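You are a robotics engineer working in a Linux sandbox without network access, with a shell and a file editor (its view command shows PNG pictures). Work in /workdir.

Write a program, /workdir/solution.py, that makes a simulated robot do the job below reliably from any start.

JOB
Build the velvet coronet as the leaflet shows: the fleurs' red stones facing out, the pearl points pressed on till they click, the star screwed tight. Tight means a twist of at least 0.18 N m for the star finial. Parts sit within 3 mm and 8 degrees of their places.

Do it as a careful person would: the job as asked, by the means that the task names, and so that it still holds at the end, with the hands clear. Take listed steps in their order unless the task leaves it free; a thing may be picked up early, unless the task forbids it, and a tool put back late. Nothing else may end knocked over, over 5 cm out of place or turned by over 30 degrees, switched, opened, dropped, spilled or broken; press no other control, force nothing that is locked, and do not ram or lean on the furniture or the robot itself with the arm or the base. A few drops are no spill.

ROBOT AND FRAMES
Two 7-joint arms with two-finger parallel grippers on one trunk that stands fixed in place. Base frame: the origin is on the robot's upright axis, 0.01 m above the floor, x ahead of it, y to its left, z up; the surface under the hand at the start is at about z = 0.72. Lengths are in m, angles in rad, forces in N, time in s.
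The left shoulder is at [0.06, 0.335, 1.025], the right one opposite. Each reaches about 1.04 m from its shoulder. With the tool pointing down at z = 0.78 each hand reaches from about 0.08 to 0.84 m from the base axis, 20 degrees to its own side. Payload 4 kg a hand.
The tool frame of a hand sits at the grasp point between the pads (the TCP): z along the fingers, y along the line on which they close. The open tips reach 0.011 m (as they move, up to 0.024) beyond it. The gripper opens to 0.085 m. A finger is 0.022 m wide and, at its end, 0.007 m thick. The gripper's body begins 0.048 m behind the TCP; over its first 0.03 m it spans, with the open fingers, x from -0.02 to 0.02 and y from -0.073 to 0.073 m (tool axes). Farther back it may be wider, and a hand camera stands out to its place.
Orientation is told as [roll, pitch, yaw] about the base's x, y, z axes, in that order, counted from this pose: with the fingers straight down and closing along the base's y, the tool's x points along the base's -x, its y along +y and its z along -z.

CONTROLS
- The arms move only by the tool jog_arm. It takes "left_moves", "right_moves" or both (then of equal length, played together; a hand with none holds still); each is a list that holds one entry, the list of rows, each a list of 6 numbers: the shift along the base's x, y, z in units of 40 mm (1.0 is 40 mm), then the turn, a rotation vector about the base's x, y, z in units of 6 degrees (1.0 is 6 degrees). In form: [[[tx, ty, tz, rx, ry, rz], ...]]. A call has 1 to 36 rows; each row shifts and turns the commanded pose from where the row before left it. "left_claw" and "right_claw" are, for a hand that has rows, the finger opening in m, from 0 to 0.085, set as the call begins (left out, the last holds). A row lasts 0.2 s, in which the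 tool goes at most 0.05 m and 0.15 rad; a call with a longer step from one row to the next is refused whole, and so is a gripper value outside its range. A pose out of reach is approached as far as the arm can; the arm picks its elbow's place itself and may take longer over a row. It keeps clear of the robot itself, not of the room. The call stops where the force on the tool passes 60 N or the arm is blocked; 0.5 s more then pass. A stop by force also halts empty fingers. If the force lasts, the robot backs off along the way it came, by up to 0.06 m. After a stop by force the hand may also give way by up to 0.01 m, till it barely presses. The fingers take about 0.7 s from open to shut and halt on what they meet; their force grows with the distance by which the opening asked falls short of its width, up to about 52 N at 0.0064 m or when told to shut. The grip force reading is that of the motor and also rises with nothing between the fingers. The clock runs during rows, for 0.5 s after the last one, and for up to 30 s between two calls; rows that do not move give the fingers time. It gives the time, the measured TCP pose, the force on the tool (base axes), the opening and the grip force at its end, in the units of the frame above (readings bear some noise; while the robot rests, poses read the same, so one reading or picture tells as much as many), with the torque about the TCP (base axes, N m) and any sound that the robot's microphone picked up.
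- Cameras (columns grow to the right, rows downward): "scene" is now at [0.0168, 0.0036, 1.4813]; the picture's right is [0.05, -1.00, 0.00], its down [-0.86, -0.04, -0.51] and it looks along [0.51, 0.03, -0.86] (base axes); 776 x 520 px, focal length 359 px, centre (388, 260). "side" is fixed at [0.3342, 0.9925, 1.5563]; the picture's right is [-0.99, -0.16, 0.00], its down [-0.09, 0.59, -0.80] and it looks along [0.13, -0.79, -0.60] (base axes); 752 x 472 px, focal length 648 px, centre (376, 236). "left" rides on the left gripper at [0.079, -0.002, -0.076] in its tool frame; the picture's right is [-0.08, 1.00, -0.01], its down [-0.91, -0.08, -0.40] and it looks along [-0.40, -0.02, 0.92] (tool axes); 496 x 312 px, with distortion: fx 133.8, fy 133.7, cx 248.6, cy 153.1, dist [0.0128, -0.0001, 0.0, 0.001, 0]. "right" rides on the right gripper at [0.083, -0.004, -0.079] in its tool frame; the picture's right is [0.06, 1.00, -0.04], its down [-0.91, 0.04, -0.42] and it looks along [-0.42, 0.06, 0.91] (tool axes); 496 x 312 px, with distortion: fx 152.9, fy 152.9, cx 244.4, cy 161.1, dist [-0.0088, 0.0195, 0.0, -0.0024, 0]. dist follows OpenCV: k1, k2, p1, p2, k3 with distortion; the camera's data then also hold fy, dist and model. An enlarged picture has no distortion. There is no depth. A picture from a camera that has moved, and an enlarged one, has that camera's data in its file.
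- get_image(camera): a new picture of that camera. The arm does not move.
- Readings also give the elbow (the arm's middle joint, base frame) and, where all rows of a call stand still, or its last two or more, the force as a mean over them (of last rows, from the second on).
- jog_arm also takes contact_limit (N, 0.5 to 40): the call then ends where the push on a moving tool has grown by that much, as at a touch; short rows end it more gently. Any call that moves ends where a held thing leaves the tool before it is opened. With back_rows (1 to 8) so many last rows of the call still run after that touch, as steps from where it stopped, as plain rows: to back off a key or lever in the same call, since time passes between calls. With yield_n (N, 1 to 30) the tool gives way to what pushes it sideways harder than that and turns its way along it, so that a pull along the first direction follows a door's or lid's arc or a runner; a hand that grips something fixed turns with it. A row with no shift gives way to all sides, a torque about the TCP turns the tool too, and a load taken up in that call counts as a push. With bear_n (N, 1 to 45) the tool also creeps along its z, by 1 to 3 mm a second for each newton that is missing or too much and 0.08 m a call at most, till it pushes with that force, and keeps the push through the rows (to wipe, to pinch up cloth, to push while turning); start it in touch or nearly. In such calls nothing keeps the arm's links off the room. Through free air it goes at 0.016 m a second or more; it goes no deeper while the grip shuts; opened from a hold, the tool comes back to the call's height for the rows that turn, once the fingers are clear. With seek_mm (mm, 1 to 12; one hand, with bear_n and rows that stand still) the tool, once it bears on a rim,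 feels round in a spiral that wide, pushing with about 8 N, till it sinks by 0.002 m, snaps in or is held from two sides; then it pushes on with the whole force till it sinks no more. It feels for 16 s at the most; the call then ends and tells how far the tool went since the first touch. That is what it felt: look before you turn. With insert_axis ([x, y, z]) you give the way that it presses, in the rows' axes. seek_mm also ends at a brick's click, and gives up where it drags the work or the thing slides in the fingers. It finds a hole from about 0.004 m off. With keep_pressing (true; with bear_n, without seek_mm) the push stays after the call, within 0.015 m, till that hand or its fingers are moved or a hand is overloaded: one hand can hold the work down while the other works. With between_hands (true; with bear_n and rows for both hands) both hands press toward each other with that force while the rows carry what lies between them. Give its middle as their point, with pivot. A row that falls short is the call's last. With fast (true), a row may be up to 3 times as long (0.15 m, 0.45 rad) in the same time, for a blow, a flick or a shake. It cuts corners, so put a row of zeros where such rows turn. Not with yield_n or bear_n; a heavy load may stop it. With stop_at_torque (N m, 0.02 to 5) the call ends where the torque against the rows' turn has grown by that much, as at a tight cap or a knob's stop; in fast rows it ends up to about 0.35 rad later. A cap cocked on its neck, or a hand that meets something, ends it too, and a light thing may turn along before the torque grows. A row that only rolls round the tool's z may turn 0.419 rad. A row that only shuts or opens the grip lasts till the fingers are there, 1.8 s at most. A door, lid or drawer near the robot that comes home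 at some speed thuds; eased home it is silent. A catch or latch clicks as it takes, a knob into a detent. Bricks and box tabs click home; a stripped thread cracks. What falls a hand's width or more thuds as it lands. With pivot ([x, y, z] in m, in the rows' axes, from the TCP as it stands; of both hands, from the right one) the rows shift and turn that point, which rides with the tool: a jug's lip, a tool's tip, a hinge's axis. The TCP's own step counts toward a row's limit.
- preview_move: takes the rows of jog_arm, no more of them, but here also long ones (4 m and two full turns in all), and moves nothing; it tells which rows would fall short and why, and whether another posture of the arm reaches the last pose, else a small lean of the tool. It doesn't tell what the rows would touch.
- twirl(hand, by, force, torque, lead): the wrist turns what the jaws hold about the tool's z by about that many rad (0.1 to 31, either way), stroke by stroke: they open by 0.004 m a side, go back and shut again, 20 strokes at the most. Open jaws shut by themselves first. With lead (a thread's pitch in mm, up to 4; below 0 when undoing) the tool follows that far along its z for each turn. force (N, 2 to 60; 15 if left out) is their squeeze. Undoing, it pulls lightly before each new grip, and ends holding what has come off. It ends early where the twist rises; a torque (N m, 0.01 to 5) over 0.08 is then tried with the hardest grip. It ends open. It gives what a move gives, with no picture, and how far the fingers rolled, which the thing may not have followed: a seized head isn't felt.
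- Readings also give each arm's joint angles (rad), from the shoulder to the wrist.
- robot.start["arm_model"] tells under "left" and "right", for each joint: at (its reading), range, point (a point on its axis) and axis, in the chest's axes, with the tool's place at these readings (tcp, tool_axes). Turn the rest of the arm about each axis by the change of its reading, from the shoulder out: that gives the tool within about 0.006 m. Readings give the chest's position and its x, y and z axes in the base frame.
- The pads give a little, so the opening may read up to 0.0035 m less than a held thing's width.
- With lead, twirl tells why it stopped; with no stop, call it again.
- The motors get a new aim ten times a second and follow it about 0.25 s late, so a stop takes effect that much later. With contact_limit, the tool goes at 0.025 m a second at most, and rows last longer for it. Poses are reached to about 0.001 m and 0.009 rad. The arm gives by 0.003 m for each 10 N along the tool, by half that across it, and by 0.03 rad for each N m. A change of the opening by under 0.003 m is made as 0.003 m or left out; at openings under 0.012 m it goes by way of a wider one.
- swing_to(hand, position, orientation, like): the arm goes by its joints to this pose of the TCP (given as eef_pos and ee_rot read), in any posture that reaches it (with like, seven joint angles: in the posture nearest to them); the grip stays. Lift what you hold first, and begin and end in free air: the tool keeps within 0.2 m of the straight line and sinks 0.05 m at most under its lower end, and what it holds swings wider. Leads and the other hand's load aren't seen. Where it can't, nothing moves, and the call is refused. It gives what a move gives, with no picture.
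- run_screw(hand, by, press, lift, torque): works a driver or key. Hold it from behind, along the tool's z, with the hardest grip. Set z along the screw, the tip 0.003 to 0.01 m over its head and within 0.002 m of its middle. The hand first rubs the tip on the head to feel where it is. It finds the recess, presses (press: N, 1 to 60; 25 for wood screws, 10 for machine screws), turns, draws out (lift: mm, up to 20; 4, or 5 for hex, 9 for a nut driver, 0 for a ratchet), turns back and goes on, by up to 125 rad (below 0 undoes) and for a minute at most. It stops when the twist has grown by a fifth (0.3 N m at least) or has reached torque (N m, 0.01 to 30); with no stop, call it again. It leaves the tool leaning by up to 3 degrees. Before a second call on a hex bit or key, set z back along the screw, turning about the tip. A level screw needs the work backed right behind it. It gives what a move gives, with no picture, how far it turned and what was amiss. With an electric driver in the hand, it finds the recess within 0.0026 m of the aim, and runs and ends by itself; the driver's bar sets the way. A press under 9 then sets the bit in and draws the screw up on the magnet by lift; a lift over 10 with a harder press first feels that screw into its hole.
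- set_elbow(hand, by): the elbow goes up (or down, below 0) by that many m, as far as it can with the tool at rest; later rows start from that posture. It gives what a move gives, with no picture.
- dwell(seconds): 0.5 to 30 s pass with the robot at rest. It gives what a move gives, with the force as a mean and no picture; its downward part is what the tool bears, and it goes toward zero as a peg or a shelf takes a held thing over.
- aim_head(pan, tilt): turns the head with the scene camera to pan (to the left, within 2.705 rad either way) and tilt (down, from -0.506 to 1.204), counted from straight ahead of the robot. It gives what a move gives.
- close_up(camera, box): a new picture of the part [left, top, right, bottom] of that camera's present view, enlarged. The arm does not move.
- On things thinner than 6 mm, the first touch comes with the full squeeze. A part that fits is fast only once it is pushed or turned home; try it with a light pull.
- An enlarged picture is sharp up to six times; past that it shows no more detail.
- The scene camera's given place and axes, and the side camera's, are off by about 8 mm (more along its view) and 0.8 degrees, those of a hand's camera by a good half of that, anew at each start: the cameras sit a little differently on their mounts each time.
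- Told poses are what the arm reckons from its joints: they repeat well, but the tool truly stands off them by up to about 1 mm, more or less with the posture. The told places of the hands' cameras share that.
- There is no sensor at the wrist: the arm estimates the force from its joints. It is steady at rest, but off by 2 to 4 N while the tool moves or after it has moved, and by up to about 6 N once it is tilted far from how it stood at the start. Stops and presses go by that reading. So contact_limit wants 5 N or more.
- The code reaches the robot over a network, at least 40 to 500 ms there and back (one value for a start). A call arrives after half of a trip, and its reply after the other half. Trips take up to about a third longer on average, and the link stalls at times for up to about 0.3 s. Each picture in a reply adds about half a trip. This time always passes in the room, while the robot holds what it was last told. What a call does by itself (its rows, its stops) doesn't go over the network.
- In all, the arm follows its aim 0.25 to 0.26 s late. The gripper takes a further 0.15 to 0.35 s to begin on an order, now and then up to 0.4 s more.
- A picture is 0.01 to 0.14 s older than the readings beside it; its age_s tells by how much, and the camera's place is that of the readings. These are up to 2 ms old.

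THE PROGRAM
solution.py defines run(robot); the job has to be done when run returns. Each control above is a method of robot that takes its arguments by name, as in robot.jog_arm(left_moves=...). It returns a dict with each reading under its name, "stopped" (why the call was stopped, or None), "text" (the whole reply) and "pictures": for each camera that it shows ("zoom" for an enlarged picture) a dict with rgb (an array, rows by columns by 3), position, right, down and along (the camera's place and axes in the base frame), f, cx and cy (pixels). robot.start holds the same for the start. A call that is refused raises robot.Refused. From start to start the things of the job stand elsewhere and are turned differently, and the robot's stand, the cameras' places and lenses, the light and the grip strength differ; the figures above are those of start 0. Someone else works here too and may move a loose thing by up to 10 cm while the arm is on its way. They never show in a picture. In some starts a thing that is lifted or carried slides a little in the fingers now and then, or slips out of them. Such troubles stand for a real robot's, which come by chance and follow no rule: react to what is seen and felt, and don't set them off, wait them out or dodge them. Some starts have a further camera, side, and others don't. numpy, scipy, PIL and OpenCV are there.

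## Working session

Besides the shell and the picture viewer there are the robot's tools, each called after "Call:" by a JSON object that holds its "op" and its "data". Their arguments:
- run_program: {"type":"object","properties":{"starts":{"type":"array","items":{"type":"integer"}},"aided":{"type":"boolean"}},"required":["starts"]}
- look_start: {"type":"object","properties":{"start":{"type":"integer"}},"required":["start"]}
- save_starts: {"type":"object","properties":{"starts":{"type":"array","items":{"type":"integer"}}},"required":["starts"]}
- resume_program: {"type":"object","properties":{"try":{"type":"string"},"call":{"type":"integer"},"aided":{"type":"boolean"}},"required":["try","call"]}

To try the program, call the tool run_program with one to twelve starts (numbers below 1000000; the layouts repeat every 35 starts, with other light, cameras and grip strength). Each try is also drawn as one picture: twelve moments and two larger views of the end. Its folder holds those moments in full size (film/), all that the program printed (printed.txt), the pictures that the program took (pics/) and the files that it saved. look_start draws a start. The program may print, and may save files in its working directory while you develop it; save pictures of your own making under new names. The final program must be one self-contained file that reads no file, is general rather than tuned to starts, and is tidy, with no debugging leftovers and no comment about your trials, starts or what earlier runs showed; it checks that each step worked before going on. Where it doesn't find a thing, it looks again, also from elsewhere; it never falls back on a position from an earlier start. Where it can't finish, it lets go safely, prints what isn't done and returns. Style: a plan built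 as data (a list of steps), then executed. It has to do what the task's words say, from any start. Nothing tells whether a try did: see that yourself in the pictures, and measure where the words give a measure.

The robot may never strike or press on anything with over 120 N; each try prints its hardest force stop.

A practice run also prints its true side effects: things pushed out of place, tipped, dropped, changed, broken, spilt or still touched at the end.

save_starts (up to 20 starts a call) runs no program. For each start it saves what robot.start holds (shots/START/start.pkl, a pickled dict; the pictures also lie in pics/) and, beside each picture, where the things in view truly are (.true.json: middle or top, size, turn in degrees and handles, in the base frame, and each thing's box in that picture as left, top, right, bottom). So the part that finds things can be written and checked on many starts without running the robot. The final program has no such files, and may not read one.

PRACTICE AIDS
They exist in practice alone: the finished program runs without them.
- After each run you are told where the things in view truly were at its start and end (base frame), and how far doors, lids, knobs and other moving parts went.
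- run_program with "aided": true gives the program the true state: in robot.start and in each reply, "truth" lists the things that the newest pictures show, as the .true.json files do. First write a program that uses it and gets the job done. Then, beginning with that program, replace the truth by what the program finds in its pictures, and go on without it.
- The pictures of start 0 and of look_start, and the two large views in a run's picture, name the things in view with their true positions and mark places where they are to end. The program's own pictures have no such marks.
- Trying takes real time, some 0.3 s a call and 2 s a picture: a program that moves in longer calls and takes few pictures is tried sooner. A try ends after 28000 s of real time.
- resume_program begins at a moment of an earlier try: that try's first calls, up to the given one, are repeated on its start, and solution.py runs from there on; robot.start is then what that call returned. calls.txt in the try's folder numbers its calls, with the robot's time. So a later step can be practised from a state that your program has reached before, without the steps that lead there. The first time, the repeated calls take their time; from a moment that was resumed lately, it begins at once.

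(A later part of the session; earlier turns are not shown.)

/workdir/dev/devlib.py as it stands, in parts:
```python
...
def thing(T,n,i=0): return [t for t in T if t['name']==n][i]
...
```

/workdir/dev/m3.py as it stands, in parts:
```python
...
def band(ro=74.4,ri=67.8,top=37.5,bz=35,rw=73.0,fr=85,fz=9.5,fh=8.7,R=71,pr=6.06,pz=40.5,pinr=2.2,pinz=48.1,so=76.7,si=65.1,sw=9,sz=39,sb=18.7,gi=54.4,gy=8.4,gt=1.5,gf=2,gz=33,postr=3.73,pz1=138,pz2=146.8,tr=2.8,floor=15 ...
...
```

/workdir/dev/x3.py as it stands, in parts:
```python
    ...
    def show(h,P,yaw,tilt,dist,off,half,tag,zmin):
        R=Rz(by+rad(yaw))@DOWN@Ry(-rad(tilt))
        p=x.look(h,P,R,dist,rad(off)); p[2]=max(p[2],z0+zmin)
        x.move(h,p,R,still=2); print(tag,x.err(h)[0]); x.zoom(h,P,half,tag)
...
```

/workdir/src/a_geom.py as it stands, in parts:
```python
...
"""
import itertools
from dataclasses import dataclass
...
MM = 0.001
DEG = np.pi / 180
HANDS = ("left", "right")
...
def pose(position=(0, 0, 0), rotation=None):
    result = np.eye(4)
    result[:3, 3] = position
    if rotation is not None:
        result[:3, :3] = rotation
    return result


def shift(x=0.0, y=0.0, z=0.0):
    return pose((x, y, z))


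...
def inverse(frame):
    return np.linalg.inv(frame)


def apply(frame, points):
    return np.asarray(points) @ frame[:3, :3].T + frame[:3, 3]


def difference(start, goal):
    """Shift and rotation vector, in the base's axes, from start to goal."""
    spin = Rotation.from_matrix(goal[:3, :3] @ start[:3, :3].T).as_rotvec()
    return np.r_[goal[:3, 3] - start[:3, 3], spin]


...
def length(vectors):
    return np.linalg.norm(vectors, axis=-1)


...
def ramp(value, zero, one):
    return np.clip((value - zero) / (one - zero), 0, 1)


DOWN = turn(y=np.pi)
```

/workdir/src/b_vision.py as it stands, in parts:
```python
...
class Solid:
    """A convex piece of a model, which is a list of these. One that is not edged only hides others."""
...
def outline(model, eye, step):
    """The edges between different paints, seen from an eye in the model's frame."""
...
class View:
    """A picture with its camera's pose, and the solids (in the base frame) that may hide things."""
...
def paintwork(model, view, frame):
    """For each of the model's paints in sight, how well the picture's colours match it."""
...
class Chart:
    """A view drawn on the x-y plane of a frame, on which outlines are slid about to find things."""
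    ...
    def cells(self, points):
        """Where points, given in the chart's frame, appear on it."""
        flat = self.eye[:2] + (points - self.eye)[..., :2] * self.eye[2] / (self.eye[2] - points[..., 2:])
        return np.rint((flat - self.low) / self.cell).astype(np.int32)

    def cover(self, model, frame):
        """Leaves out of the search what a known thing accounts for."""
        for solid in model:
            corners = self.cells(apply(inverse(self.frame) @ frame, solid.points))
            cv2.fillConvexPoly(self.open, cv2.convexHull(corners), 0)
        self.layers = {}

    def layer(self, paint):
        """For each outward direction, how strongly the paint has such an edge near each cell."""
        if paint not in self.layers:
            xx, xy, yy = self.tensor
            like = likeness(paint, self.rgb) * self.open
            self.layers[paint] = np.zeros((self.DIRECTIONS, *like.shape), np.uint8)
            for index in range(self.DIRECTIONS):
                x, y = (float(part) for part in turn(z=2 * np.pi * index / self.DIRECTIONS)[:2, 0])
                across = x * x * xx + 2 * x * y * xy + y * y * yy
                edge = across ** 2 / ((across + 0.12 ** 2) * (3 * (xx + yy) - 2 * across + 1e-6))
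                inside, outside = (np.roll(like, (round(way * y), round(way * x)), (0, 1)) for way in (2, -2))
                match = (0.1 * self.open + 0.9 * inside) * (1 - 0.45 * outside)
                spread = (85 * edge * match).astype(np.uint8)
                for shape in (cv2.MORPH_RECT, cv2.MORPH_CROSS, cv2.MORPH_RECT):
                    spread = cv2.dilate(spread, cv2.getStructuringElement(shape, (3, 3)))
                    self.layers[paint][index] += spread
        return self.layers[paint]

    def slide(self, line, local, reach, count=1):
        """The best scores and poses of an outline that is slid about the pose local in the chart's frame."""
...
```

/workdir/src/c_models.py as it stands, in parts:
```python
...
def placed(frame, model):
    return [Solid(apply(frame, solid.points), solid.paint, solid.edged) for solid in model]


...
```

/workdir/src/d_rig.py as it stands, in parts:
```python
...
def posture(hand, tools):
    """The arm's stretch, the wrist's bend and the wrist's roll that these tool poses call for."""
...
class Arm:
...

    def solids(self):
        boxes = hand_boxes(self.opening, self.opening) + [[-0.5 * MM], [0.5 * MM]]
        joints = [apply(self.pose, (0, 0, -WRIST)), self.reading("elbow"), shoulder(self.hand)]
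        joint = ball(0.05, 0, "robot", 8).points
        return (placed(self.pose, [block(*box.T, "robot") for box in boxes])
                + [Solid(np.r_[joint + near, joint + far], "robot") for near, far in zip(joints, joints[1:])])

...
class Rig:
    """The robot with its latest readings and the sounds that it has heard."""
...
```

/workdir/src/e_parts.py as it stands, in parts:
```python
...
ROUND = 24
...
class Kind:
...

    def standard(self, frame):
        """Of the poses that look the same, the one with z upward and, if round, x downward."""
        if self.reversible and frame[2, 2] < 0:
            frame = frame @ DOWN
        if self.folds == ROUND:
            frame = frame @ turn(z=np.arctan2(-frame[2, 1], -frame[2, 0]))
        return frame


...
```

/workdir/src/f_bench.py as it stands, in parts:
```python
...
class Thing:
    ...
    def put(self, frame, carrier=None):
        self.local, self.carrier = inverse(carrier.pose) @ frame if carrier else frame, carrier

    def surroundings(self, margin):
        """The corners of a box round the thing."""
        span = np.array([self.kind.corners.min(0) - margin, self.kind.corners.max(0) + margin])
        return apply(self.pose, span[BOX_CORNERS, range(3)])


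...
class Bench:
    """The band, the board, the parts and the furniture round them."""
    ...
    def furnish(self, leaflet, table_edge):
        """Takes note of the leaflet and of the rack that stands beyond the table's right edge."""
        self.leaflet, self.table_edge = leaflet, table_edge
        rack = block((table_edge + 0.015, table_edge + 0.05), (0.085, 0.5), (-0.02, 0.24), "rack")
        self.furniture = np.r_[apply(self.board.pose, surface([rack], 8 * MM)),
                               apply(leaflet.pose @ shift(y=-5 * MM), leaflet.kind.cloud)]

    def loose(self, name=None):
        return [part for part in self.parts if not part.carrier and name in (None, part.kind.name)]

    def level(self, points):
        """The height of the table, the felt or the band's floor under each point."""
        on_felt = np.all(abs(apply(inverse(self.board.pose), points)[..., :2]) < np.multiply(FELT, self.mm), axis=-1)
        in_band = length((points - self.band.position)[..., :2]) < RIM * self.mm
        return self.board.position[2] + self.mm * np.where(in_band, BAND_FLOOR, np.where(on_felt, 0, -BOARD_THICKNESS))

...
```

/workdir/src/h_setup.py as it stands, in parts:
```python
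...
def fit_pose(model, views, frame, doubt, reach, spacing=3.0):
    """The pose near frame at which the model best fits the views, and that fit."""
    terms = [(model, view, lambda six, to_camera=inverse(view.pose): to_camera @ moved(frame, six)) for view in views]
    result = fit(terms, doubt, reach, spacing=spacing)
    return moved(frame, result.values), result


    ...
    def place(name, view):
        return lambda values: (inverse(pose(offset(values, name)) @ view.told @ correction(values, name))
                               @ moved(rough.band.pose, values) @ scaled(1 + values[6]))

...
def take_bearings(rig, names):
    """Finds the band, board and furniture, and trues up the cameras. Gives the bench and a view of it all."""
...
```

```bash
cd /workdir && cat src/h_setup.py dev/devlib.py dev/z_trace.py dev/z_dev.py dev/x8.py mont.py tab.py
```

```text
# ---------------------------------------------------------------- getting one's bearings

def clear_the_view(rig):
    """Puts both hands aside with their elbows up."""
    for hand, arm in rig.arms.items():
        yaw = SIDE[hand] * np.pi / 2
        spot = parking(hand, yaw)[:3, 3]
        arm.slide(shift(z=max(spot[2] - arm.pose[2, 3], 0)) @ arm.pose, 0.03)
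        rig.call("swing_to", hand=hand, position=spot.tolist(), orientation=[0, 0, yaw], like=PARKING_JOINTS)
        arm.aim = arm.pose


def fit_pose(model, views, frame, doubt, reach, spacing=3.0):
    """The pose near frame at which the model best fits the views, and that fit."""
    terms = [(model, view, lambda six, to_camera=inverse(view.pose): to_camera @ moved(frame, six)) for view in views]
    result = fit(terms, doubt, reach, spacing=spacing)
    return moved(frame, result.values), result


def upright(across, up, yaw):
    """The doubt in the pose of a thing that stands level."""
    return across, across, up, 1e-4, 1e-4, yaw


def find_band(kind, view, near, reach, heights=(0,), yaws=(0,), cell=1.5 * MM):
    """The band's pose within reach of a pose, and the score of its fit."""
    chart = Chart(view, near, [-reach - 0.25] * 2, [reach + 0.25] * 2, cell)
    guesses = [shift(z=height) @ turn(z=yaw) for height in heights for yaw in yaws]
    found = [chart.slide(outline(kind.model, apply(inverse(guess), chart.eye), 4 * MM), guess, reach)[0]
             for guess in guesses]
    doubt = upright(0.005, np.ptp(heights) + 1e-4, 0.1)
    frame, result = fit_pose(kind.model, [view], max(found, key=lambda entry: entry[0])[1], doubt, 4 * cell)
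    return frame, result.score


def find_board(kind, view, band):
    """The pose of the board on which the band stands."""
    chart = Chart(view, pose(band[:3, 3]), (-0.6, -0.6), (0.6, 0.6), 4 * MM)
    guesses = [turn(z=yaw * DEG) for yaw in np.arange(-180, 0, 1.5)]
    found = [chart.slide(outline(kind.model, apply(inverse(guess), chart.eye), 0.01), guess, 0.12)[0]
             for guess in guesses]
    frame, result = fit_pose(kind.model, [view], max(found, key=lambda entry: entry[0])[1],
                             upright(0.01, 0.01, 0.05), 0.012, spacing=10)
    return frame, result.score


def find_leaflet(view, board):
    kind = Kind("leaflet", leaflet_model(), 1, centred=False, grain=8)
    chart = Chart(view, board, (-0.8, -0.1), (0.8, 1.3), 6 * MM)
    guesses = [shift(x, 0.2, -BOARD_THICKNESS * MM) @ turn(z=yaw * DEG)
               for x in np.arange(-0.2, 0.21, 0.02) for yaw in range(-20, 21, 2)]
    found = [chart.slide(kind.outline(apply(inverse(guess), chart.eye)), guess, 0.06)[0] for guess in guesses]
    return Thing(kind, fit_pose(kind.model, [view], max(found, key=lambda entry: entry[0])[1],
                                upright(0.02, 1e-4, 0.05), 0.02, spacing=10)[0])


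def find_table_edge(view, board, felt_edge):
    """How far the wooden top goes along the board's x."""
    xs, ys = np.meshgrid(np.arange(felt_edge + 0.008, felt_edge + 0.2, MM), np.arange(-0.15, 0.1, 2 * MM))
    profile = np.median(view.sample(view.project(apply(board, np.dstack([xs, ys, 0 * xs - BOARD_THICKNESS * MM])))), 0)
    red = profile[:, 0]
    return xs[0, 2 + np.argmax(red[:-4] - red[4:])]


def survey_points(board):
    return apply(board, list(itertools.product((-0.43, 0.43), (-0.21, 0.24), (-0.01, 0.09))))


def furnish(bench, view):
    bench.furnish(find_leaflet(view, bench.board.pose), find_table_edge(view, bench.board.pose, FELT[0] * bench.mm))


def first_sight(rig):
    """The bench as the head's camera alone shows it, looking further round if need be."""
    blank = Bench(shift(0.55, 0.05, 0.738), np.eye(4), 1.025)
    for head in (None, (0, 1.0), (0.5, 1.0), (-0.5, 1.0)):
        if head:
            rig.call("aim_head", pan=head[0], tilt=head[1])
            rig.cameras["scene"] = Camera(rig, "scene", rig.call("get_image", camera="scene")["pictures"]["scene"])
        view = rig.cameras["scene"].look(list(itertools.product((0.25, 1.0), (-0.45, 0.55), (0.73,))))
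        band, score = find_band(blank.band.kind, view, blank.band.pose, 0.3, (-0.03, 0, 0.03),
                                np.arange(6) * 15 * DEG, 2 * MM)
        board, board_score = find_board(blank.board.kind, view, band)
        if score > 0.2 and board_score > 0.15:
            band[:3, :3] = board[:3, :3]
            for frame in (band, board):
                frame[:3, 3] = view.on_level(view.project(frame[:3, 3]), blank.band.position[2])
            bench = Bench(band, board, blank.size)
            furnish(bench, view)
            return bench
    raise Trouble("the band is nowhere to be seen")


def band_sightings(rig, bench, arm):
    """Views of the band from tool poses that differ as much as they can, each with the band's pose in it."""
    mover = Mover(rig, bench)
    spots = mover.lookouts(arm, apply(bench.band.pose, (0, 0, 0.04)), 0.26)
    marks = [apply(inverse(spot), bench.band.position) for spot in spots]
    traits = np.array([np.r_[spot[:3, 0], 2 * spot[:3, 2], 5 * spot[:3, 3], 5 * mark] for spot, mark in zip(spots, marks)])
    chosen = [0][:len(spots)]
    while len(chosen) < min(6, len(spots)):
        chosen.append(length(traits[:, None] - traits[chosen]).min(1).argmax())
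    sightings = []
    for spot in sorted((spots[index] for index in chosen), key=lambda tool: -posture(arm.hand, tool)[2]):
        try:
            mover.travel(arm, spot, WIDE_OPEN)
        except Trouble:
            continue
        view = arm.camera.look(apply(bench.band.pose, disc(0.1, 0.01, 0.04, "band").points))
        band, score = find_band(bench.band.kind, view, bench.band.pose, 0.04, np.arange(-0.024, 0.03, 0.012))
        if score > 0.25:
            sightings.append((arm.hand, view, band))
        if len(sightings) in (2, 4):
            arm.camera.look(apply(arm.pose, list(itertools.product((-0.012, 0.012), (-0.055, 0.055), (-0.02, 0.015)))))
    mover.park(arm)
    return sightings


def calibrate(rig, rough, sightings):
    """Fits the cameras' mounts, the arms' offsets and the band's pose and size to all the sightings."""
    model, names = rough.band.kind.model, list(rig.cameras)
    doubt = np.r_[upright(0.03, 0.015, 0.05), 0.04, [0.5 * MM] * 3, ([0.008] * 3 + [0.015] * 3) * 3]

    def correction(values, name):
        return nudge(values[10 + 6 * names.index(name):])

    def offset(values, name):
        return values[7:10] * SIDE.get(name, 0)

    def place(name, view):
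        return lambda values: (inverse(pose(offset(values, name)) @ view.told @ correction(values, name))
                               @ moved(rough.band.pose, values) @ scaled(1 + values[6]))

    def misses(values):
        marks = lathe([(0.07, 0.04)], "band", 4).points
        return np.concatenate([values / doubt] + [
            (view.pixels(apply(place(name, view)(values), marks)) - view.project(apply(band, marks))).ravel()
            for name, view, band in sightings])

    start = least_squares(misses, 0 * doubt, x_scale=doubt, loss="soft_l1", f_scale=2).x
    result = fit([(model, view, place(name, view)) for name, view, _ in sightings], doubt, 2 * MM, start)
    if result.score < 0.25:
        raise Trouble("the cameras do not agree on the band")
    for name, camera in rig.cameras.items():
        camera.correction = correction(result.values, name)
    for hand, arm in rig.arms.items():
        arm.aim = pose(offset(result.values, hand) - arm.offset) @ arm.aim
        arm.offset = offset(result.values, hand)
    return moved(rough.band.pose, result.values), rough.size * (1 + result.values[6])


def take_bearings(rig, names):
    """Finds the band, board and furniture, and trues up the cameras. Gives the bench and a view of it all."""
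    clear_the_view(rig)
    rough = first_sight(rig)
    sightings = [sighting for arm in rig.arms.values() for sighting in band_sightings(rig, rough, arm)]
    if any(sum(name == hand for name, _, _ in sightings) < 4 for hand in HANDS):
        raise Trouble("the hands' cameras have not seen the band well enough")
    overview = rig.cameras["scene"].look(survey_points(rough.board.pose), (3, 2))
    sightings.append(("scene", overview, find_band(rough.band.kind, overview, rough.band.pose, 0.02, (-0.03, 0, 0.03))[0]))
    band, size = calibrate(rig, rough, sightings)
    rig.cameras["scene"].corrected(overview)
    bench = Bench(band, rough.board.pose, size, names)
    board = find_board(bench.board.kind, overview, band)[0]
    board[:3, 3] = overview.on_level(overview.project(board[:3, 3]), band[2, 3])
    bench.board.put(board)
    furnish(bench, overview)
    return bench, overview
import sys,glob,json,pickle,time,os
sys.path[:0]=['/workdir','/workdir/dev']
from mont import mont
for _f in sorted(glob.glob('/workdir/src/[a-y]_*.py')): exec(compile(open(_f).read(),_f,'exec'))
np.set_printoptions(precision=3,suppress=True,linewidth=200)
def loadpic(f):
    p=json.load(open(f[:-4]+'.json')); p['rgb']=cv2.imread(f)[...,::-1]; return p
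def zooms(run): return [loadpic(f) for f in sorted(glob.glob(f'/workdir/runs/{run}*/pics/*_zoom.png'),key=lambda f:int(os.path.basename(f).split('_')[0]))]
def draw(model,view,local,up=2,im=None,crop=None):
    e=Edges(model,view,local,.001); s=e.support(local)
    if im is None: im=cv2.resize(view.rgb.astype('u1')[...,::-1],None,fx=up,fy=up,interpolation=cv2.INTER_CUBIC)
    for p,q in zip(e.origin,s):
        c=tuple(int(v) for v in np.round(((p+.5)*up-.5)*16)); cv2.circle(im,c,14,(0,255,0) if q>.25 else (255,0,255),-1,cv2.LINE_AA,4)
    if crop and len(e.origin):
        c=(e.origin.min(0)+e.origin.max(0))/2*up; n=max(int(np.ptp(e.origin,axis=0).max()*up*1.25),40)
        im=cv2.resize(cv2.getRectSubPix(im,(n,n),tuple(c)),(crop,crop),interpolation=cv2.INTER_AREA)
    return im
def rectify(view,frame,xs,ys):
    X,Y=np.meshgrid(xs,ys); P=apply(frame,np.stack([X,Y,X*0],-1))
    return view.sample(view.project(P)).astype('u1')[...,::-1].copy()
def grid(view,frame,x0,x1,y0,y1,ppm,g=5,gamma=.75):
    xs=np.arange(x0,x1,1/ppm); ys=np.arange(y1,y0,-1/ppm); im=rectify(view,frame,xs*MM,ys*MM)
    im=(255*(im/255)**gamma).astype('u1')
    for x in range(int(np.ceil(x0/g))*g,x1,g):
        u=int(round((x-x0)*ppm)); im[::4,u]=(255,255,255); cv2.putText(im,str(x),(u+1,10),0,.35,(255,255,255))
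    for y in range(int(np.floor(y0/g))*g+g,y1+1,g):
        v=int(round((y1-y)*ppm)); im[v,::4]=(255,255,255); cv2.putText(im,str(y),(0,v-1),0,.35,(255,255,255))
    return im
def thing(T,n,i=0): return [t for t in T if t['name']==n][i]
def fitdims(make,dims,free,terms,doubt,x,widths,dd=1.5):
    """joint fit of model dimensions (mm) and pose values"""
    dims=dict(dims); x=np.array(x,float); d0=dict(dims)
    for width in widths:
        m=make(**dims); V=np.concatenate([s.points for s in m])
        dV=[(np.concatenate([s.points for s in make(**{**dims,k:dims[k]+.01})])-V) for k in free]
        off=np.cumsum([0]+[len(s.points) for s in m]); L=[]
        for view,place in terms:
            T=place(x); e=Edges(m,view,T,1.3*width); eye=inverse(T)[:3,3]
            rs=[s.rim(eye,3*e.grain) for s in m]
            a=np.concatenate([r[0]+o for r,o in zip(rs,off)]); b=np.concatenate([r[1]+o for r,o in zip(rs,off)]); t=np.concatenate([r[2] for r in rs])[:,None]
            from scipy.spatial import cKDTree
            if not len(e.origin): continue
            i=cKDTree(V[a]*(1-t)+V[b]*t).query(e.line.points)[1]; a,b,t=a[i],b[i],t[i]
            J=[e.travel(place(x+p))/1e-5 for p in np.eye(len(x))*1e-5]
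            J+=[((view.pixels(apply(T,e.line.points+d[a]*(1-t)+d[b]*t))-e.origin)*e.normal).sum(1)/.01 for d in dV]
            L.append((e,np.stack(J,1)))
        D=np.r_[doubt,[dd]*len(free)]; cur=np.r_[x,[dims[k]-d0[k] for k in free]]; st=np.zeros(len(D))
        for sh in np.geomspace(.6,.3,6):
            H=np.diag(D**-2.); g=-(cur+st)/D**2
            for e,J in L:
                bl=max(sh*width/e.grain,1); gap,w=e.pull(J@st,bl); W=J.T*w/(1+.1*bl**2); H+=W@J; g+=W@gap
            st+=np.linalg.solve(H,g)
        x+=st[:len(x)]
        for k,s in zip(free,st[len(x):]): dims[k]+=s
    sd=np.sqrt(np.diag(np.linalg.inv(H)))[len(x):]
    print(', '.join('%s=%.2f(%.2f)'%(k,dims[k],s) for k,s in zip(free,sd)))
    return dims,x

TRACE=[]
def log(*a):
    r=globals().get('REC'); n=len(r.log) if r else 0
    TRACE.append('[%d] '%n+' '.join('%.3f'%x if isinstance(x,float) else str(x) for x in a))
    if globals().get('ECHO'): print(TRACE[-1])
def spy(owner,name,after):
    f=owner[name] if isinstance(owner,dict) else getattr(owner,name)
    def g(*a,**k):
        r=f(*a,**k); after(r,*a,**k); return r
    if isinstance(owner,dict): owner[name]=g
    else: setattr(owner,name,g)
def yaw_of(T): return float(np.degrees(np.arctan2(T[1,0],T[0,0])))
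spy(globals(),'find_band',lambda r,*a,**k:log('band',(r[0][:3,3]*1000).round(1),yaw_of(r[0]),r[1]))
spy(globals(),'find_board',lambda r,*a,**k:log('board',(r[0][:3,3]*1000).round(1),yaw_of(r[0]),r[1]))
spy(globals(),'fit',lambda r,terms,*a,**k:len(terms)>8 and log('calib',(r.values*1000).round(1),np.round(r.scores,2)))
spy(globals(),'furnish',lambda r,b,v:log('furnish k',b.size,'band',(b.band.position*1000).round(1),yaw_of(b.band.pose),'edge',b.table_edge,'leaflet',(inverse(b.board.pose)@b.leaflet.pose)[:3,3],yaw_of(inverse(b.board.pose)@b.leaflet.pose)))


# ---------------------------------------------------------------- DEV ONLY
import pickle, time, os, traceback
np.set_printoptions(precision=3, suppress=True, linewidth=200)
class Recorder:
    def __init__(s, robot):
        s._r=robot; s.start=robot.start; s.Refused=robot.Refused; s.log=[]; s.truth={}; s.wait=0
        s._note(robot.start)
    def _note(s,rep):
        if rep.get('truth'): s.truth=rep['truth']
    def __getattr__(s,name):
        if name.startswith('_'): raise AttributeError(name)
        def f(**a):
            t=time.time()
            try: rep=getattr(s._r,name)(**a)
            except s.Refused as e:
                s.log.append((name,a,str(e))); raise
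            s.wait+=time.time()-t
            s._note(rep); s.log.append((name,a,strip(rep))); return rep
        return f
def strip(rep):
    d=dict(rep); d['pictures']={k:{**p,'rgb':cv2.imencode('.png',p['rgb'],[cv2.IMWRITE_PNG_COMPRESSION,1])[1]} for k,p in rep.get('pictures',{}).items()}
    return d
_run=run
def run(robot):
    global REC
    REC=Recorder(robot); t=time.time()
    try: _run(REC)
    except Exception: print('CRASH',traceback.format_exc()[-900:])
    finally:
        pickle.dump((strip(robot.start),REC.log),open('rec.pkl','wb'))
        open('trace.txt','w').write('\n'.join(TRACE)+'\n')
        print('real %.0f wait %.0f cpu %.0f calls %d pics %d'%(time.time()-t,REC.wait,time.process_time(),len(REC.log),sum(n=='close_up' for n,_,_ in REC.log)))

def run(robot):
    rig=Rig(robot); take_bearings(rig,[])
    print(TRACE[-1])
import cv2,numpy as np,sys
def mont(ims,cols,out,scale=1):
    ims=[cv2.imread(i) if isinstance(i,str) else i for i in ims]
    if scale!=1: ims=[cv2.resize(i,None,fx=scale,fy=scale,interpolation=cv2.INTER_AREA if scale<1 else cv2.INTER_CUBIC) for i in ims]
    h=max(i.shape[0] for i in ims);w=max(i.shape[1] for i in ims)
    rows=(len(ims)+cols-1)//cols
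    M=np.zeros((rows*h,cols*w,3),np.uint8)
    for k,i in enumerate(ims):
        if i.ndim==2: i=cv2.cvtColor(i,cv2.COLOR_GRAY2BGR)
        M[k//cols*h:k//cols*h+i.shape[0],k%cols*w:k%cols*w+i.shape[1]]=i
    cv2.imwrite(out,M)
if __name__=='__main__':
    mont(sys.argv[3:],int(sys.argv[1]),'/workdir/view/a.png',float(sys.argv[2]))
import json,numpy as np,glob,sys,pickle
for s in map(int,sys.argv[1:]):
    T=json.load(open(f'shots/{s}/pics/000_scene.true.json'))['things']
    b=[t for t in T if t['name']=='coronet band'][0]
    a=np.radians(b['yaw']); R=np.array([[np.cos(a),np.sin(a)],[-np.sin(a),np.cos(a)]])
    d=pickle.load(open(f'shots/{s}/start.pkl','rb'))
    print('start',s,b['centre'],b['yaw'],b['size'],b['foot_top_z'],[(k,p['f'],p['rgb'].shape[:2],p.get('model')) for k,p in d['pictures'].items()],len(T))
    k=b['size'][0]/.168
    for t in T:
        if t is b or t['name']=='coronet board': continue
        p=R@(np.array(t['centre'][:2])-b['centre'][:2])/k
        yaw=(t['yaw']-b['yaw']+180)%360-180
        if t['tilt']==0 and yaw in(0,-180) and ((abs(p[0]+.212)<.003) or abs(p[0]-.145)<.003): continue
        if s<7: continue
        print('   %-13s %5d %5d z%3d yaw%4d tilt%4d'%(t['name'],p[0]*1000,p[1]*1000,round((t['centre'][2]-b['foot_top_z'][0])*1000),yaw,t['tilt']))
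```

View /workdir/start0/pics/000_scene.png

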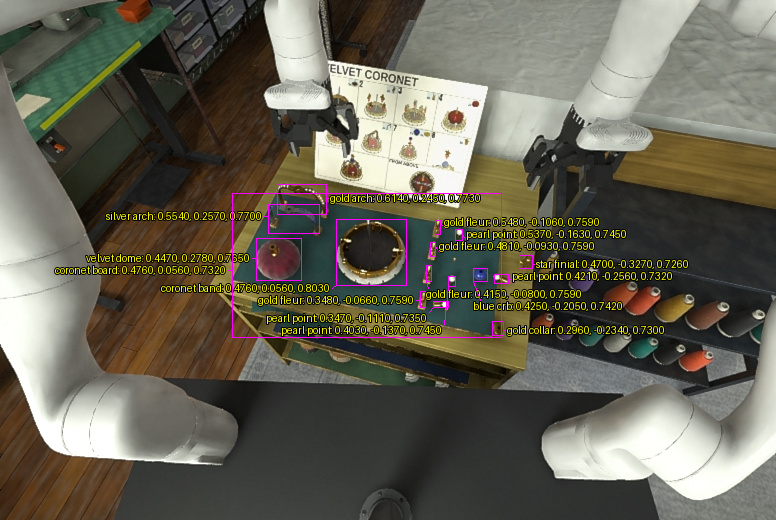

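```bash
cd /workdir && ls runs/ | tr '\n' ' '; ls runs/012_start17 runs/012_start17/film; cat runs/012_start17/trace.txt; python3 -c "
import pickle
s,log=pickle.load(open('runs/012_start17/rec.pkl','rb'))
last={}
for i,(n,a,r) in enumerate([('start',{},s)]+log):
    T=r.get('truth') if isinstance(r,dict) else None
    if T:
        T=T['things'] if isinstance(T,dict) and 'things' in T else T
        if isinstance(T,dict): print(T.keys()); break
        b=[t for t in T if t['name'] in('coronet band','coronet board')]
        print(i,n,r.get('clock'),[(t['name'][8:],t['centre'],t['yaw']) for t in b])
"
```

```text
002_start0 003_start0 004_start9 005_start9 006_start7 007_start7 008_start7 009_start7 010_start7 011_start0 011_start6 012_start0 012_start1 012_start12 012_start15 012_start17 012_start19 012_start2 012_start3 012_start4 012_start5 012_start6 012_start8 runs/012_start17:
calls.txt
film
film.png
pics
printed.txt
rec.pkl
solution.py
trace.txt

runs/012_start17/film:
00_0s.png
01_6s.png
02_17s.png
03_27s.png
04_36s.png
05_41s.png
06_46s.png
07_51s.png
08_56s.png
09_65s.png
10_74s.png
11_79s.png
[5] band [577.2  55.  753.2] 80.169 0.568
[5] board [576.8  54.9 754.1] -99.920 0.714
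[5] furnish k 1.025 band [588.7  55.9 738. ] -99.920 edge 0.380 leaflet [-0.121  0.205 -0.008] -2.858
[7] band [538.9  58.6 719.4] -89.412 0.184
[9] band [525.6  53.2 739.3] -113.926 0.353
[11] band [539.5  40.8 748.8] -101.136 0.101
[13] band [526.3  46.3 725.1] -100.903 0.174
[15] band [523.   35.9 742.5] -100.025 0.606
[18] band [532.6  33.3 741.2] -100.011 0.123
[22] band [540.5  62.  703.8] -104.913 0.112
[24] band [526.9  42.5 741. ] -80.773 0.453
[26] band [530.8  37.5 726.7] -112.753 0.232
[28] band [523.4  39.9 741.1] -100.048 0.472
[31] band [521.8  41.9 741.5] -100.124 0.629
[33] band [536.9  51.8 719.4] -98.062 0.068
0 start 0.0 [('band', [0.574, 0.057, 0.816], -100.0), ('board', [0.574, 0.057, 0.743], -100.0)]
1 jog_arm 1.1 [('band', [0.574, 0.057, 0.816], -100.0), ('board', [0.574, 0.057, 0.743], -100.0)]
2 swing_to 4.4 [('band', [0.574, 0.057, 0.816], -100.0), ('board', [0.574, 0.057, 0.743], -100.0)]
3 jog_arm 6.0 [('band', [0.574, 0.057, 0.816], -100.0), ('board', [0.574, 0.057, 0.743], -100.0)]
4 swing_to 9.4 [('band', [0.574, 0.057, 0.816], -100.0)]
5 close_up None [('band', [0.574, 0.057, 0.816], -100.0)]
6 jog_arm 16.9 [('band', [0.523, 0.045, 0.816], -100.0), ('board', [0.574, 0.057, 0.743], -100.0)]
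7 close_up None [('band', [0.523, 0.045, 0.816], -100.0), ('board', [0.574, 0.057, 0.743], -100.0)]
8 jog_arm 20.8 [('band', [0.523, 0.045, 0.816], -100.0), ('board', [0.574, 0.057, 0.743], -100.0)]
9 close_up None [('band', [0.523, 0.045, 0.816], -100.0), ('board', [0.574, 0.057, 0.743], -100.0)]
10 jog_arm 26.8 [('band', [0.523, 0.045, 0.816], -100.0), ('board', [0.574, 0.057, 0.743], -100.0)]
11 close_up None [('band', [0.523, 0.045, 0.816], -100.0), ('board', [0.574, 0.057, 0.743], -100.0)]
12 jog_arm 30.9 [('band', [0.523, 0.045, 0.816], -100.0), ('board', [0.574, 0.057, 0.743], -100.0)]
13 close_up None [('band', [0.523, 0.045, 0.816], -100.0), ('board', [0.574, 0.057, 0.743], -100.0)]
14 jog_arm 35.9 [('band', [0.523, 0.045, 0.816], -100.0), ('board', [0.574, 0.057, 0.743], -100.0)]
15 close_up None [('band', [0.523, 0.045, 0.816], -100.0), ('board', [0.574, 0.057, 0.743], -100.0)]
16 close_up None [('band', [0.523, 0.045, 0.816], -100.0), ('board', [0.574, 0.057, 0.743], -100.0)]
17 jog_arm 40.6 [('band', [0.523, 0.045, 0.816], -100.0)]
18 close_up None [('band', [0.523, 0.045, 0.816], -100.0)]
19 close_up None [('band', [0.523, 0.045, 0.816], -100.0)]
20 jog_arm 46.0 [('band', [0.523, 0.045, 0.816], -100.0)]
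21 jog_arm 51.1 [('band', [0.523, 0.045, 0.816], -100.0), ('board', [0.574, 0.057, 0.743], -100.0)]
22 close_up None [('band', [0.523, 0.045, 0.816], -100.0), ('board', [0.574, 0.057, 0.743], -100.0)]
23 jog_arm 56.4 [('band', [0.523, 0.045, 0.816], -100.0), ('board', [0.574, 0.057, 0.743], -100.0)]
24 close_up None [('band', [0.523, 0.045, 0.816], -100.0), ('board', [0.574, 0.057, 0.743], -100.0)]
25 jog_arm 59.7 [('band', [0.523, 0.045, 0.816], -100.0), ('board', [0.574, 0.057, 0.743], -100.0)]
26 close_up None [('band', [0.523, 0.045, 0.816], -100.0), ('board', [0.574, 0.057, 0.743], -100.0)]
27 jog_arm 64.8 [('band', [0.523, 0.045, 0.816], -100.0), ('board', [0.574, 0.057, 0.743], -100.0)]
28 close_up None [('band', [0.523, 0.045, 0.816], -100.0), ('board', [0.574, 0.057, 0.743], -100.0)]
29 close_up None [('band', [0.523, 0.045, 0.816], -100.0), ('board', [0.574, 0.057, 0.743], -100.0)]
30 jog_arm 69.2 [('band', [0.523, 0.045, 0.816], -100.0), ('board', [0.574, 0.057, 0.743], -100.0)]
31 close_up None [('band', [0.523, 0.045, 0.816], -100.0), ('board', [0.574, 0.057, 0.743], -100.0)]
32 jog_arm 74.1 [('band', [0.523, 0.045, 0.816], -100.0), ('board', [0.574, 0.057, 0.743], -100.0)]
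33 close_up None [('band', [0.523, 0.045, 0.816], -100.0), ('board', [0.574, 0.057, 0.743], -100.0)]
34 jog_arm 79.1 [('band', [0.523, 0.045, 0.816], -100.0)]
```

```bash
cd /workdir && python3 mont.py 2 0.8 runs/012_start17/film/01_6s.png runs/012_start17/film/02_17s.png; sed -n 1,8p runs/012_start17/calls.txt | cut -c1-200; python3 -c "
import pickle
s,log=pickle.load(open('runs/012_start17/rec.pkl','rb'))
print(log[5][2]['text'][:900]); print(log[5][2].keys()); print(log[5][2]['truth'][:3])
import glob,numpy as np
for f in sorted(glob.glob('runs/012_*/rec.pkl')):
    s,log=pickle.load(open(f,'rb'))
    seen={}
    for i,(n,a,r) in enumerate([('start',{},s)]+log):
        for t in r.get('truth',[]):
            key=(t['name'],tuple(np.round(t['centre'],3)))
            if key not in seen: seen[key]=i
    from collections import Counter
    c=Counter(k[0] for k in seen)
    print(f,{n:v for n,v in c.items() if v not in (1,) and not (v==4 and n in('gold fleur','pearl point'))})
"
```

```text
1 1.1 s jog_arm
2 4.4 s swing_to
3 6.0 s jog_arm
4 9.4 s swing_to
5 9.8 s close_up
6 16.9 s jog_arm
7 17.2 s close_up
8 20.8 s jog_arm
clock: 16.9
left_eef_pos: [0.6063, -0.0868, 0.9099]
left_ee_rot: [0.298, -0.271, -0.044]
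left_force: [-1.4, 0.9, -1.5]
left_ft_torque: [-0.15, -0.25, -0.09]
left_opening: 0.0851
left_grip_force: 0.0
left_joint angles: [0.66, 1.164, -0.777, 0.559, 1.086, 1.667, 2.121]
left_elbow: [0.3679, 0.1, 1.195]
right_eef_pos: [0.3802, -0.4202, 1.08]
right_ee_rot: [0.0, -0.002, -1.569]
right_force: [1.0, -0.3, -1.4]
right_ft_torque: [0.03, 0.21, -0.1]
right_opening: 0.0851
right_grip_force: 0.0
right_joint angles: [-1.138, 0.127, -0.963, 1.67, 0.108, 1.398, 1.731]
right_elbow: [0.073, -0.3769, 1.443]
left joints allow a turn about the tool's z of: [0.873, -5.236]
chest position: [-0.0001, -0.0001, 1.0249]
chest axes: [[1.0, -0.0001, 0.0], [0.0001, 1.0, 0.0], [0.0, 0.0, 1.0]]
head pan, tilt: [0.129, 0.929]
dict_keys(['stopped', 'text', 'clock', 'left_eef_pos', 'left_ee_rot', 'left_force', 'left_ft_torque', 'left_opening', 'left_grip_force', 'left_joint angles', 'left_elbow', 'right_eef_pos', 'right_ee_rot', 'right_force', 'right_ft_torque', 'right_opening', 'right_grip_force', 'right_joint angles', 'right_elbow', "left joints allow a turn about the tool's z of", 'chest position', 'chest axes', 'head pan, tilt', 'truth', 'pictures'])
[{'name': 'coronet band', 'centre': [0.523, 0.045, 0.816], 'size': [0.174, 0.174, 0.153], 'yaw': -100.0, 'tilt': 0, 'foot_top_z': [0.74, 0.893]}, {'name': 'velvet dome', 'centre': [0.523, 0.385, 0.778], 'size': [0.107, 0.107, 0.076], 'yaw': -158.0, 'tilt': 0, 'foot_top_z': [0.74, 0.816]}, {'name': 'silver arch', 'centre': [0.652, 0.266, 0.783], 'size': [0.126, 0.024, 0.085], 'yaw': -100.0, 'tilt': 0, 'foot_top_z': [0.74, 0.825]}]
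runs/012_start0/rec.pkl {}
runs/012_start1/rec.pkl {}
runs/012_start12/rec.pkl {}
runs/012_start15/rec.pkl {}
runs/012_start17/rec.pkl {'coronet band': 2}
runs/012_start19/rec.pkl {}
runs/012_start2/rec.pkl {}
runs/012_start3/rec.pkl {}
runs/012_start4/rec.pkl {}
runs/012_start5/rec.pkl {}
runs/012_start6/rec.pkl {}
runs/012_start8/rec.pkl {}
```

View /workdir/view/a.png

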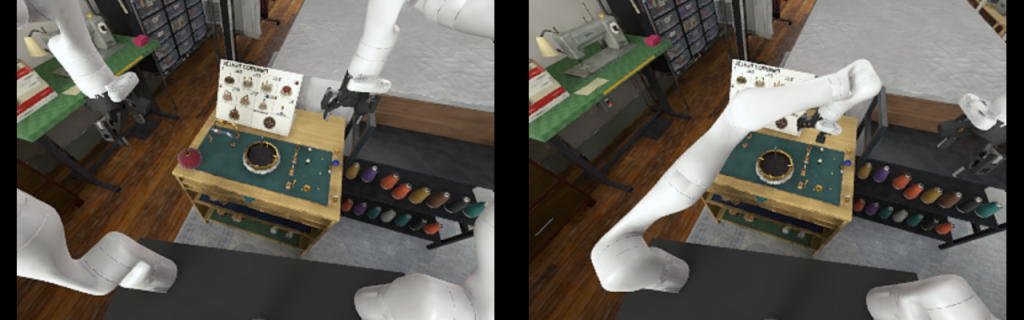

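```bash
cd /workdir && cat >> dev/devlib.py <<'EOF'
class Replay:
    class Refused(Exception): pass
    class End(BaseException): pass
    def __init__(s,run,stop=None):
        st,s.log=pickle.load(open(glob.glob(f'/workdir/runs/{run}/rec.pkl')[0],'rb')); s.start=s.un(st); s.i=0; s.stop=stop or len(s.log); s.truth=st.get('truth')
    @staticmethod
    def un(r): return {**r,'pictures':{k:{**p,'rgb':cv2.imdecode(p['rgb'],1)} for k,p in r['pictures'].items()}}
    def __getattr__(s,name):
        def f(**a):
            if s.i>=s.stop: raise s.End()
            n,b,r=s.log[s.i]; s.i+=1
            if n!=name: print('replay diverged at',s.i,n,name); raise s.End()
            if isinstance(r,str): raise s.Refused(r)
            if r.get('truth'): s.truth=r['truth']
            return s.un(r)
        return f
EOF
cat > dev/cache1.py <<'EOF'
from devlib import *
os.makedirs('/workdir/cache',exist_ok=True)
for s in map(int,sys.argv[1:]):
    r=Replay(f'012_start{s}'); rig=Rig(r); t=time.time()
    b,o=take_bearings(rig,[])
    T={}
    for n,a,rep in [(0,0,r.start)]+r.log:
        for x in rep.get('truth',[]): T[(x['name'],tuple(x['centre']))]=x
    pickle.dump(dict(rgb=np.rint(o.rgb).astype('u1'),f=o.f,middle=o.middle,pose=o.pose,band=b.band.pose,board=b.board.pose,size=b.size,truth=list(T.values()),blinds=[x.points for x in o.blinds]),open(f'/workdir/cache/o{s}.pkl','wb'))
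    print(s,o.rgb.shape,len(T),round(time.time()-t,1))
EOF
cd dev && (OMP_NUM_THREADS=1 python3 cache1.py 0 1 2 3 4 5 & OMP_NUM_THREADS=1 python3 cache1.py 6 8 12 15 19; wait); cd .. ; python3 - <<'EOF'
import sys; sys.path.insert(0,'dev')
from devlib import *
for s in range(20):
    T=json.load(open(f'shots/{s}/pics/000_scene.true.json'))['things']; b=thing(T,'coronet band'); k=b['size'][0]/.168
    tool=shift(*b['centre'][:2],b['foot_top_z'][0]+.170*k+.016)@DOWN
    print(s,b['centre'][:2],b['yaw'],[round(float(posture(h,tool)[0]),3) for h in HANDS],end=' | ')
EOF
```

```text
6 (1027, 2305, 3) 16 11.9
8 (1031, 2311, 3) 16 9.6
12 (1032, 1540, 3) 16 9.6
15 (1028, 2296, 3) 17 9.9
19 (1029, 2300, 3) 17 9.4
0 (1031, 2311, 3) 16 11.3
1 (1029, 2305, 3) 17 8.5
2 (1030, 2303, 3) 17 8.8
3 (1029, 2309, 3) 17 8.6
4 (1027, 2308, 3) 17 9.6
5 (1029, 2304, 3) 17 8.2
0 [0.476, 0.056] -101.0 [0.537, 0.602] | 1 [0.554, 0.046] -80.0 [0.607, 0.656] | 2 [0.487, 0.019] -94.0 [0.573, 0.595] | 3 [0.45, 0.024] -94.0 [0.539, 0.568] | 4 [0.577, 0.05] -76.0 [0.624, 0.675] | 5 [0.535, 0.011] -95.0 [0.611, 0.623] | 6 [0.674, 0.041] -79.0 [0.71, 0.747] | 7 [0.454, 0.066] -76.0 [0.518, 0.596] | 8 [0.479, 0.057] -76.0 [0.542, 0.607] | 9 [0.483, 0.073] -95.0 [0.544, 0.627] | 10 [0.453, 0.159] -77.0 [0.474, 0.659] | 11 [0.553, 0.008] -97.0 [0.631, 0.639] | 12 [0.64, 0.056] -127.0 [0.676, 0.729] | 13 [0.623, 0.02] -101.0 [0.679, 0.698] | 14 [0.466, 0.047] -79.0 [0.541, 0.596] | 15 [0.572, -0.02] -93.0 [0.655, 0.634] | 16 [0.461, 0.037] -96.0 [0.543, 0.586] | 17 [0.574, 0.057] -100.0 [0.621, 0.679] | 18 [0.588, 0.017] -80.0 [0.65, 0.667] | 19 [0.458, -0.071] -89.0 [0.606, 0.523] | 
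```

```bash
cd /workdir && ls cache && cat > src/i_sight.py <<'EOF'


# ---------------------------------------------------------------- finding the parts

CONVINCING = 0.2


class Sight:
    """Keeps the bench's knowledge in step with what the cameras show."""

    def __init__(self, rig, bench):
        self.rig, self.bench = rig, bench

    def screened(self, view, thing):
        """The view with all other known things as blinds."""
        view = copy.copy(view)
        view.blinds = view.blinds + placed(self.bench.board.pose, self.bench.stands.model)
        for other in [self.bench.band, *self.bench.parts]:
            if other.known and other is not thing:
                view.blinds += other.solids()
        return view

    def settled(self, kind, frame, view):
        """The pose moved along the line of sight till the part rests on what is under it."""
        ray = frame[:3, 3] - view.pose[:3, 3]
        for _ in range(2):
            corners = apply(frame, kind.corners)
            frame = pose(ray / ray[2] * (self.bench.level(corners) - corners[:, 2]).max()) @ frame
        return frame

    def judged(self, kind, views, guess, doubt, reach):
        """How convincingly the views show a part near a guessed pose, and its pose."""
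        frame, result = fit_pose(kind.model, views, guess, doubt, reach, spacing=4)
        matches = [match for view in views for match in paintwork(kind.model, view, frame)]
        return result.score * np.mean(matches or 0) * ramp(max(result.shares), 0, 0.5), kind.standard(frame)

    def guesses(self, kind, chart, spots, reach, rests, count):
        """The likeliest poses round these spots of a chart, at most three in one place."""
        starts = [shift(*spot) @ rest for spot in spots for rest in rests]
        found = [entry for start in starts
                 for entry in chart.slide(kind.outline(apply(inverse(start), chart.eye)), start, reach, 2)]
        chosen = []
        for _, frame in sorted(found, key=lambda entry: -entry[0]):
            rivals = [other for other in chosen if length((other - frame)[:2, 3]) < 0.8 * kind.radius]
            if len(rivals) < 3 and all(kind.angle(other, frame) > 25 * DEG for other in rivals):
                chosen.append(frame)
            if len(chosen) == count:
                break
        return [self.settled(kind, frame, chart.view) for frame in chosen]

    def survey(self, view):
        """Finds the loose parts in a view of the whole bench, the large kinds first."""
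        bench = self.bench
        chart = Chart(view, bench.board.pose, (-0.56, -0.3), (0.56, 0.38), 0.9 * MM)
        spots = list(itertools.product(np.linspace(-0.36, 0.36, 7), np.linspace(-0.165, 0.195, 4)))
        for part in bench.loose():
            part.put(None)
        for thing in [bench.band, *(part for part in bench.parts if part.known)]:
            chart.cover(thing.kind.model, thing.pose)
        for kind in dict.fromkeys(part.kind for part in bench.loose()):
            for rests in (kind.rests, kind.falls):
                wanted = [part for part in bench.loose(kind.name) if not part.known]
                if not wanted:
                    break
                views = [self.screened(view, None)]
                found = [self.judged(kind, views, guess, (3 * MM, 3 * MM, MM, 0.1, 0.1, 0.2), 2.5 * MM)
                         for guess in self.guesses(kind, chart, spots, 0.062, rests, 3 * len(wanted) + 6)]
                for merit, frame in sorted(found, key=lambda entry: -entry[0]):
                    if wanted and merit > CONVINCING and chart.is_open(frame):
                        wanted.pop().put(self.settled(kind, frame, view))
                        chart.cover(kind.model, frame)
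EOF
python3 - <<'EOF'
import re
def sub(f,a,b):
    s=open(f).read(); assert a in s,(f,a); open(f,'w').write(s.replace(a,b,1))
sub('src/a_geom.py','import itertools','import copy\nimport itertools')
sub('src/b_vision.py','''    def layer(self, paint):''','''    def is_open(self, frame):
        column, row = self.cells((inverse(self.frame) @ frame)[:3, 3])
        return self.open[row - 2:row + 3, column - 2:column + 3].all()

    def layer(self, paint):''')
sub('src/e_parts.py','''    def standard(self, frame):''','''    def angle(self, first, second):
        """The least turn after which one pose looks like the other."""
        if self.folds == ROUND:
            along = first[:3, 2] @ second[:3, 2]
            return np.arccos(np.clip(abs(along) if self.reversible else along, -1, 1))
        return min(length(difference(first, second @ twin)[3:]) for twin in self.twins)

    def standard(self, frame):''')
sub('src/f_bench.py','''    def surroundings(self, margin):''','''    def solids(self):
        return placed(self.pose, self.kind.model)

    def surroundings(self, margin):''')
EOF
cat > dev/sub.py <<'EOF'
def sub(f,a,b):
    f='/workdir/src/'+[x for x in __import__('os').listdir('/workdir/src') if x.startswith(f+'_')][0] if len(f)==1 else f
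    s=open(f).read(); assert s.count(a)==1,(f,s.count(a),a); open(f,'w').write(s.replace(a,b,1))
EOF
cat >> dev/devlib.py <<'EOF'
NAMES=['fleur']*4+['pearl point']*4+['dome','silver arch','gold arch','collar','orb','star']
TN={'fleur':'gold fleur','dome':'velvet dome','collar':'gold collar','orb':'blue orb','star':'star finial','band':'coronet band'}
def overview(s):
    d=pickle.load(open(f'/workdir/cache/o{s}.pkl','rb')); P=d['pose']
    v=View(dict(rgb=d['rgb'],f=d['f'],cx=d['middle'][0]+.5,cy=d['middle'][1]+.5,right=P[:3,0],down=P[:3,1],along=P[:3,2],position=P[:3,3]),[Solid(p,'robot') for p in d['blinds']])
    b=Bench(d['band'],d['board'],d['size'],NAMES); furnish(b,v); return b,v,d['truth']
def err(name,frame,truth):
    c=[t for t in truth if t['name']==TN.get(name,name)]
    if not c: return np.ones(3)*999,{'tilt':-1,'yaw':0}
    t=min(c,key=lambda t:length(t['centre']-frame[:3,3])); return (frame[:3,3]-t['centre'])*1000,t
EOF
cat > dev/s1.py <<'EOF'
import devlib
from devlib import *
J=[]
_j=Sight.judged
def judged(self,kind,*a):
    r=_j(self,kind,*a); J.append((kind.name,*r)); return r
Sight.judged=judged
for s in map(int,sys.argv[1:]):
    b,v,T=overview(s); J.clear(); t=time.time(); Sight(None,b).survey(v)
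    out='%d (%.0fs):'%(s,time.time()-t)
    for n in dict.fromkeys(p.kind.name for p in b.parts):
        out+=' '+n[:6]+'['
        for p in b.loose(n):
            if not p.known: out+='MISS '; continue
            e,t=err(n,p.pose,T); tilt=np.degrees(np.arccos(p.pose[2,2])); m=max(m for k,m,f in J if k==n and length(f[:3,3]-p.position)<.015)
            out+='%.2f'%m+('' if length(e)<4 else '!e%.0f'%length(e))+('' if abs(min(tilt,180-tilt)-min(t['tilt'],180-t['tilt']))<15 else '!t%.0f/%d'%(tilt,t['tilt']))+' '
        out+='/%.2f]'%max([m for k,m,f in J if k==n and length(err(n,f,T)[0])>22]+[0])
    print(out,flush=True)
EOF
cd dev; export OMP_NUM_THREADS=1; python3 -m cProfile -s tottime s1.py 0 | head -25
```

```text
o0.pkl
o1.pkl
o12.pkl
o15.pkl
o19.pkl
o2.pkl
o3.pkl
o4.pkl
o5.pkl
o6.pkl
o8.pkl
0 (26s): dome[0.47 /0.03] silver[0.40 /0.06] gold a[0.55 /0.12] orb[0.37 /0.09] fleur[MISS MISS MISS 0.21!e330 /0.21] pearl [0.45!e11!t89/69 0.56 0.71 0.81 /0.26] star[0.60!e233!t4/100 /0.60] collar[0.49 /0.45]
         10782313 function calls (10751919 primitive calls) in 28.009 seconds

   Ordered by: internal time

   ncalls  tottime  percall  cumtime  percall filename:lineno(function)
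    22360    4.116    0.000    5.264    0.000 b_vision.py:314(layer)
    11809    3.676    0.000   15.114    0.001 b_vision.py:332(slide)
   215632    3.052    0.000    3.052    0.000 {method 'reduce' of 'numpy.ufunc' objects}
   119280    1.288    0.000    2.476    0.000 b_vision.py:19(entry)
    38472    0.813    0.000    2.734    0.000 numeric.py:1556(cross)
   269906    0.801    0.000    1.235    0.000 numeric.py:1420(normalize_axis_tuple)
    12634    0.687    0.000    4.297    0.000 b_vision.py:32(rim)
26004/13370    0.640    0.000    0.770    0.000 numeric.py:1219(roll)
   101167    0.555    0.000    0.993    0.000 _linalg.py:2623(norm)
     1395    0.514    0.000    6.090    0.004 b_vision.py:60(outline)
   116874    0.492    0.000    1.754    0.000 numeric.py:1482(moveaxis)
   134228    0.400    0.000    0.400    0.000 {method 'astype' of 'numpy.ndarray' objects}
    39763    0.371    0.000    0.384    0.000 a_geom.py:57(apply)
    22360    0.330    0.000    1.165    0.000 _stride_tricks_impl.py:119(sliding_window_view)
    22360    0.328    0.000    0.418    0.000 _stride_tricks_impl.py:37(as_strided)
    13175    0.303    0.000    0.403    0.000 _index_tricks_impl.py:344(__getitem__)
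    92193    0.281    0.000    0.382    0.000 _twodim_base_impl.py:176(eye)
    13617    0.277    0.000    0.540    0.000 _linalg.py:557(inv)
    23177    0.271    0.000    0.271    0.000 {minMaxLoc}
```

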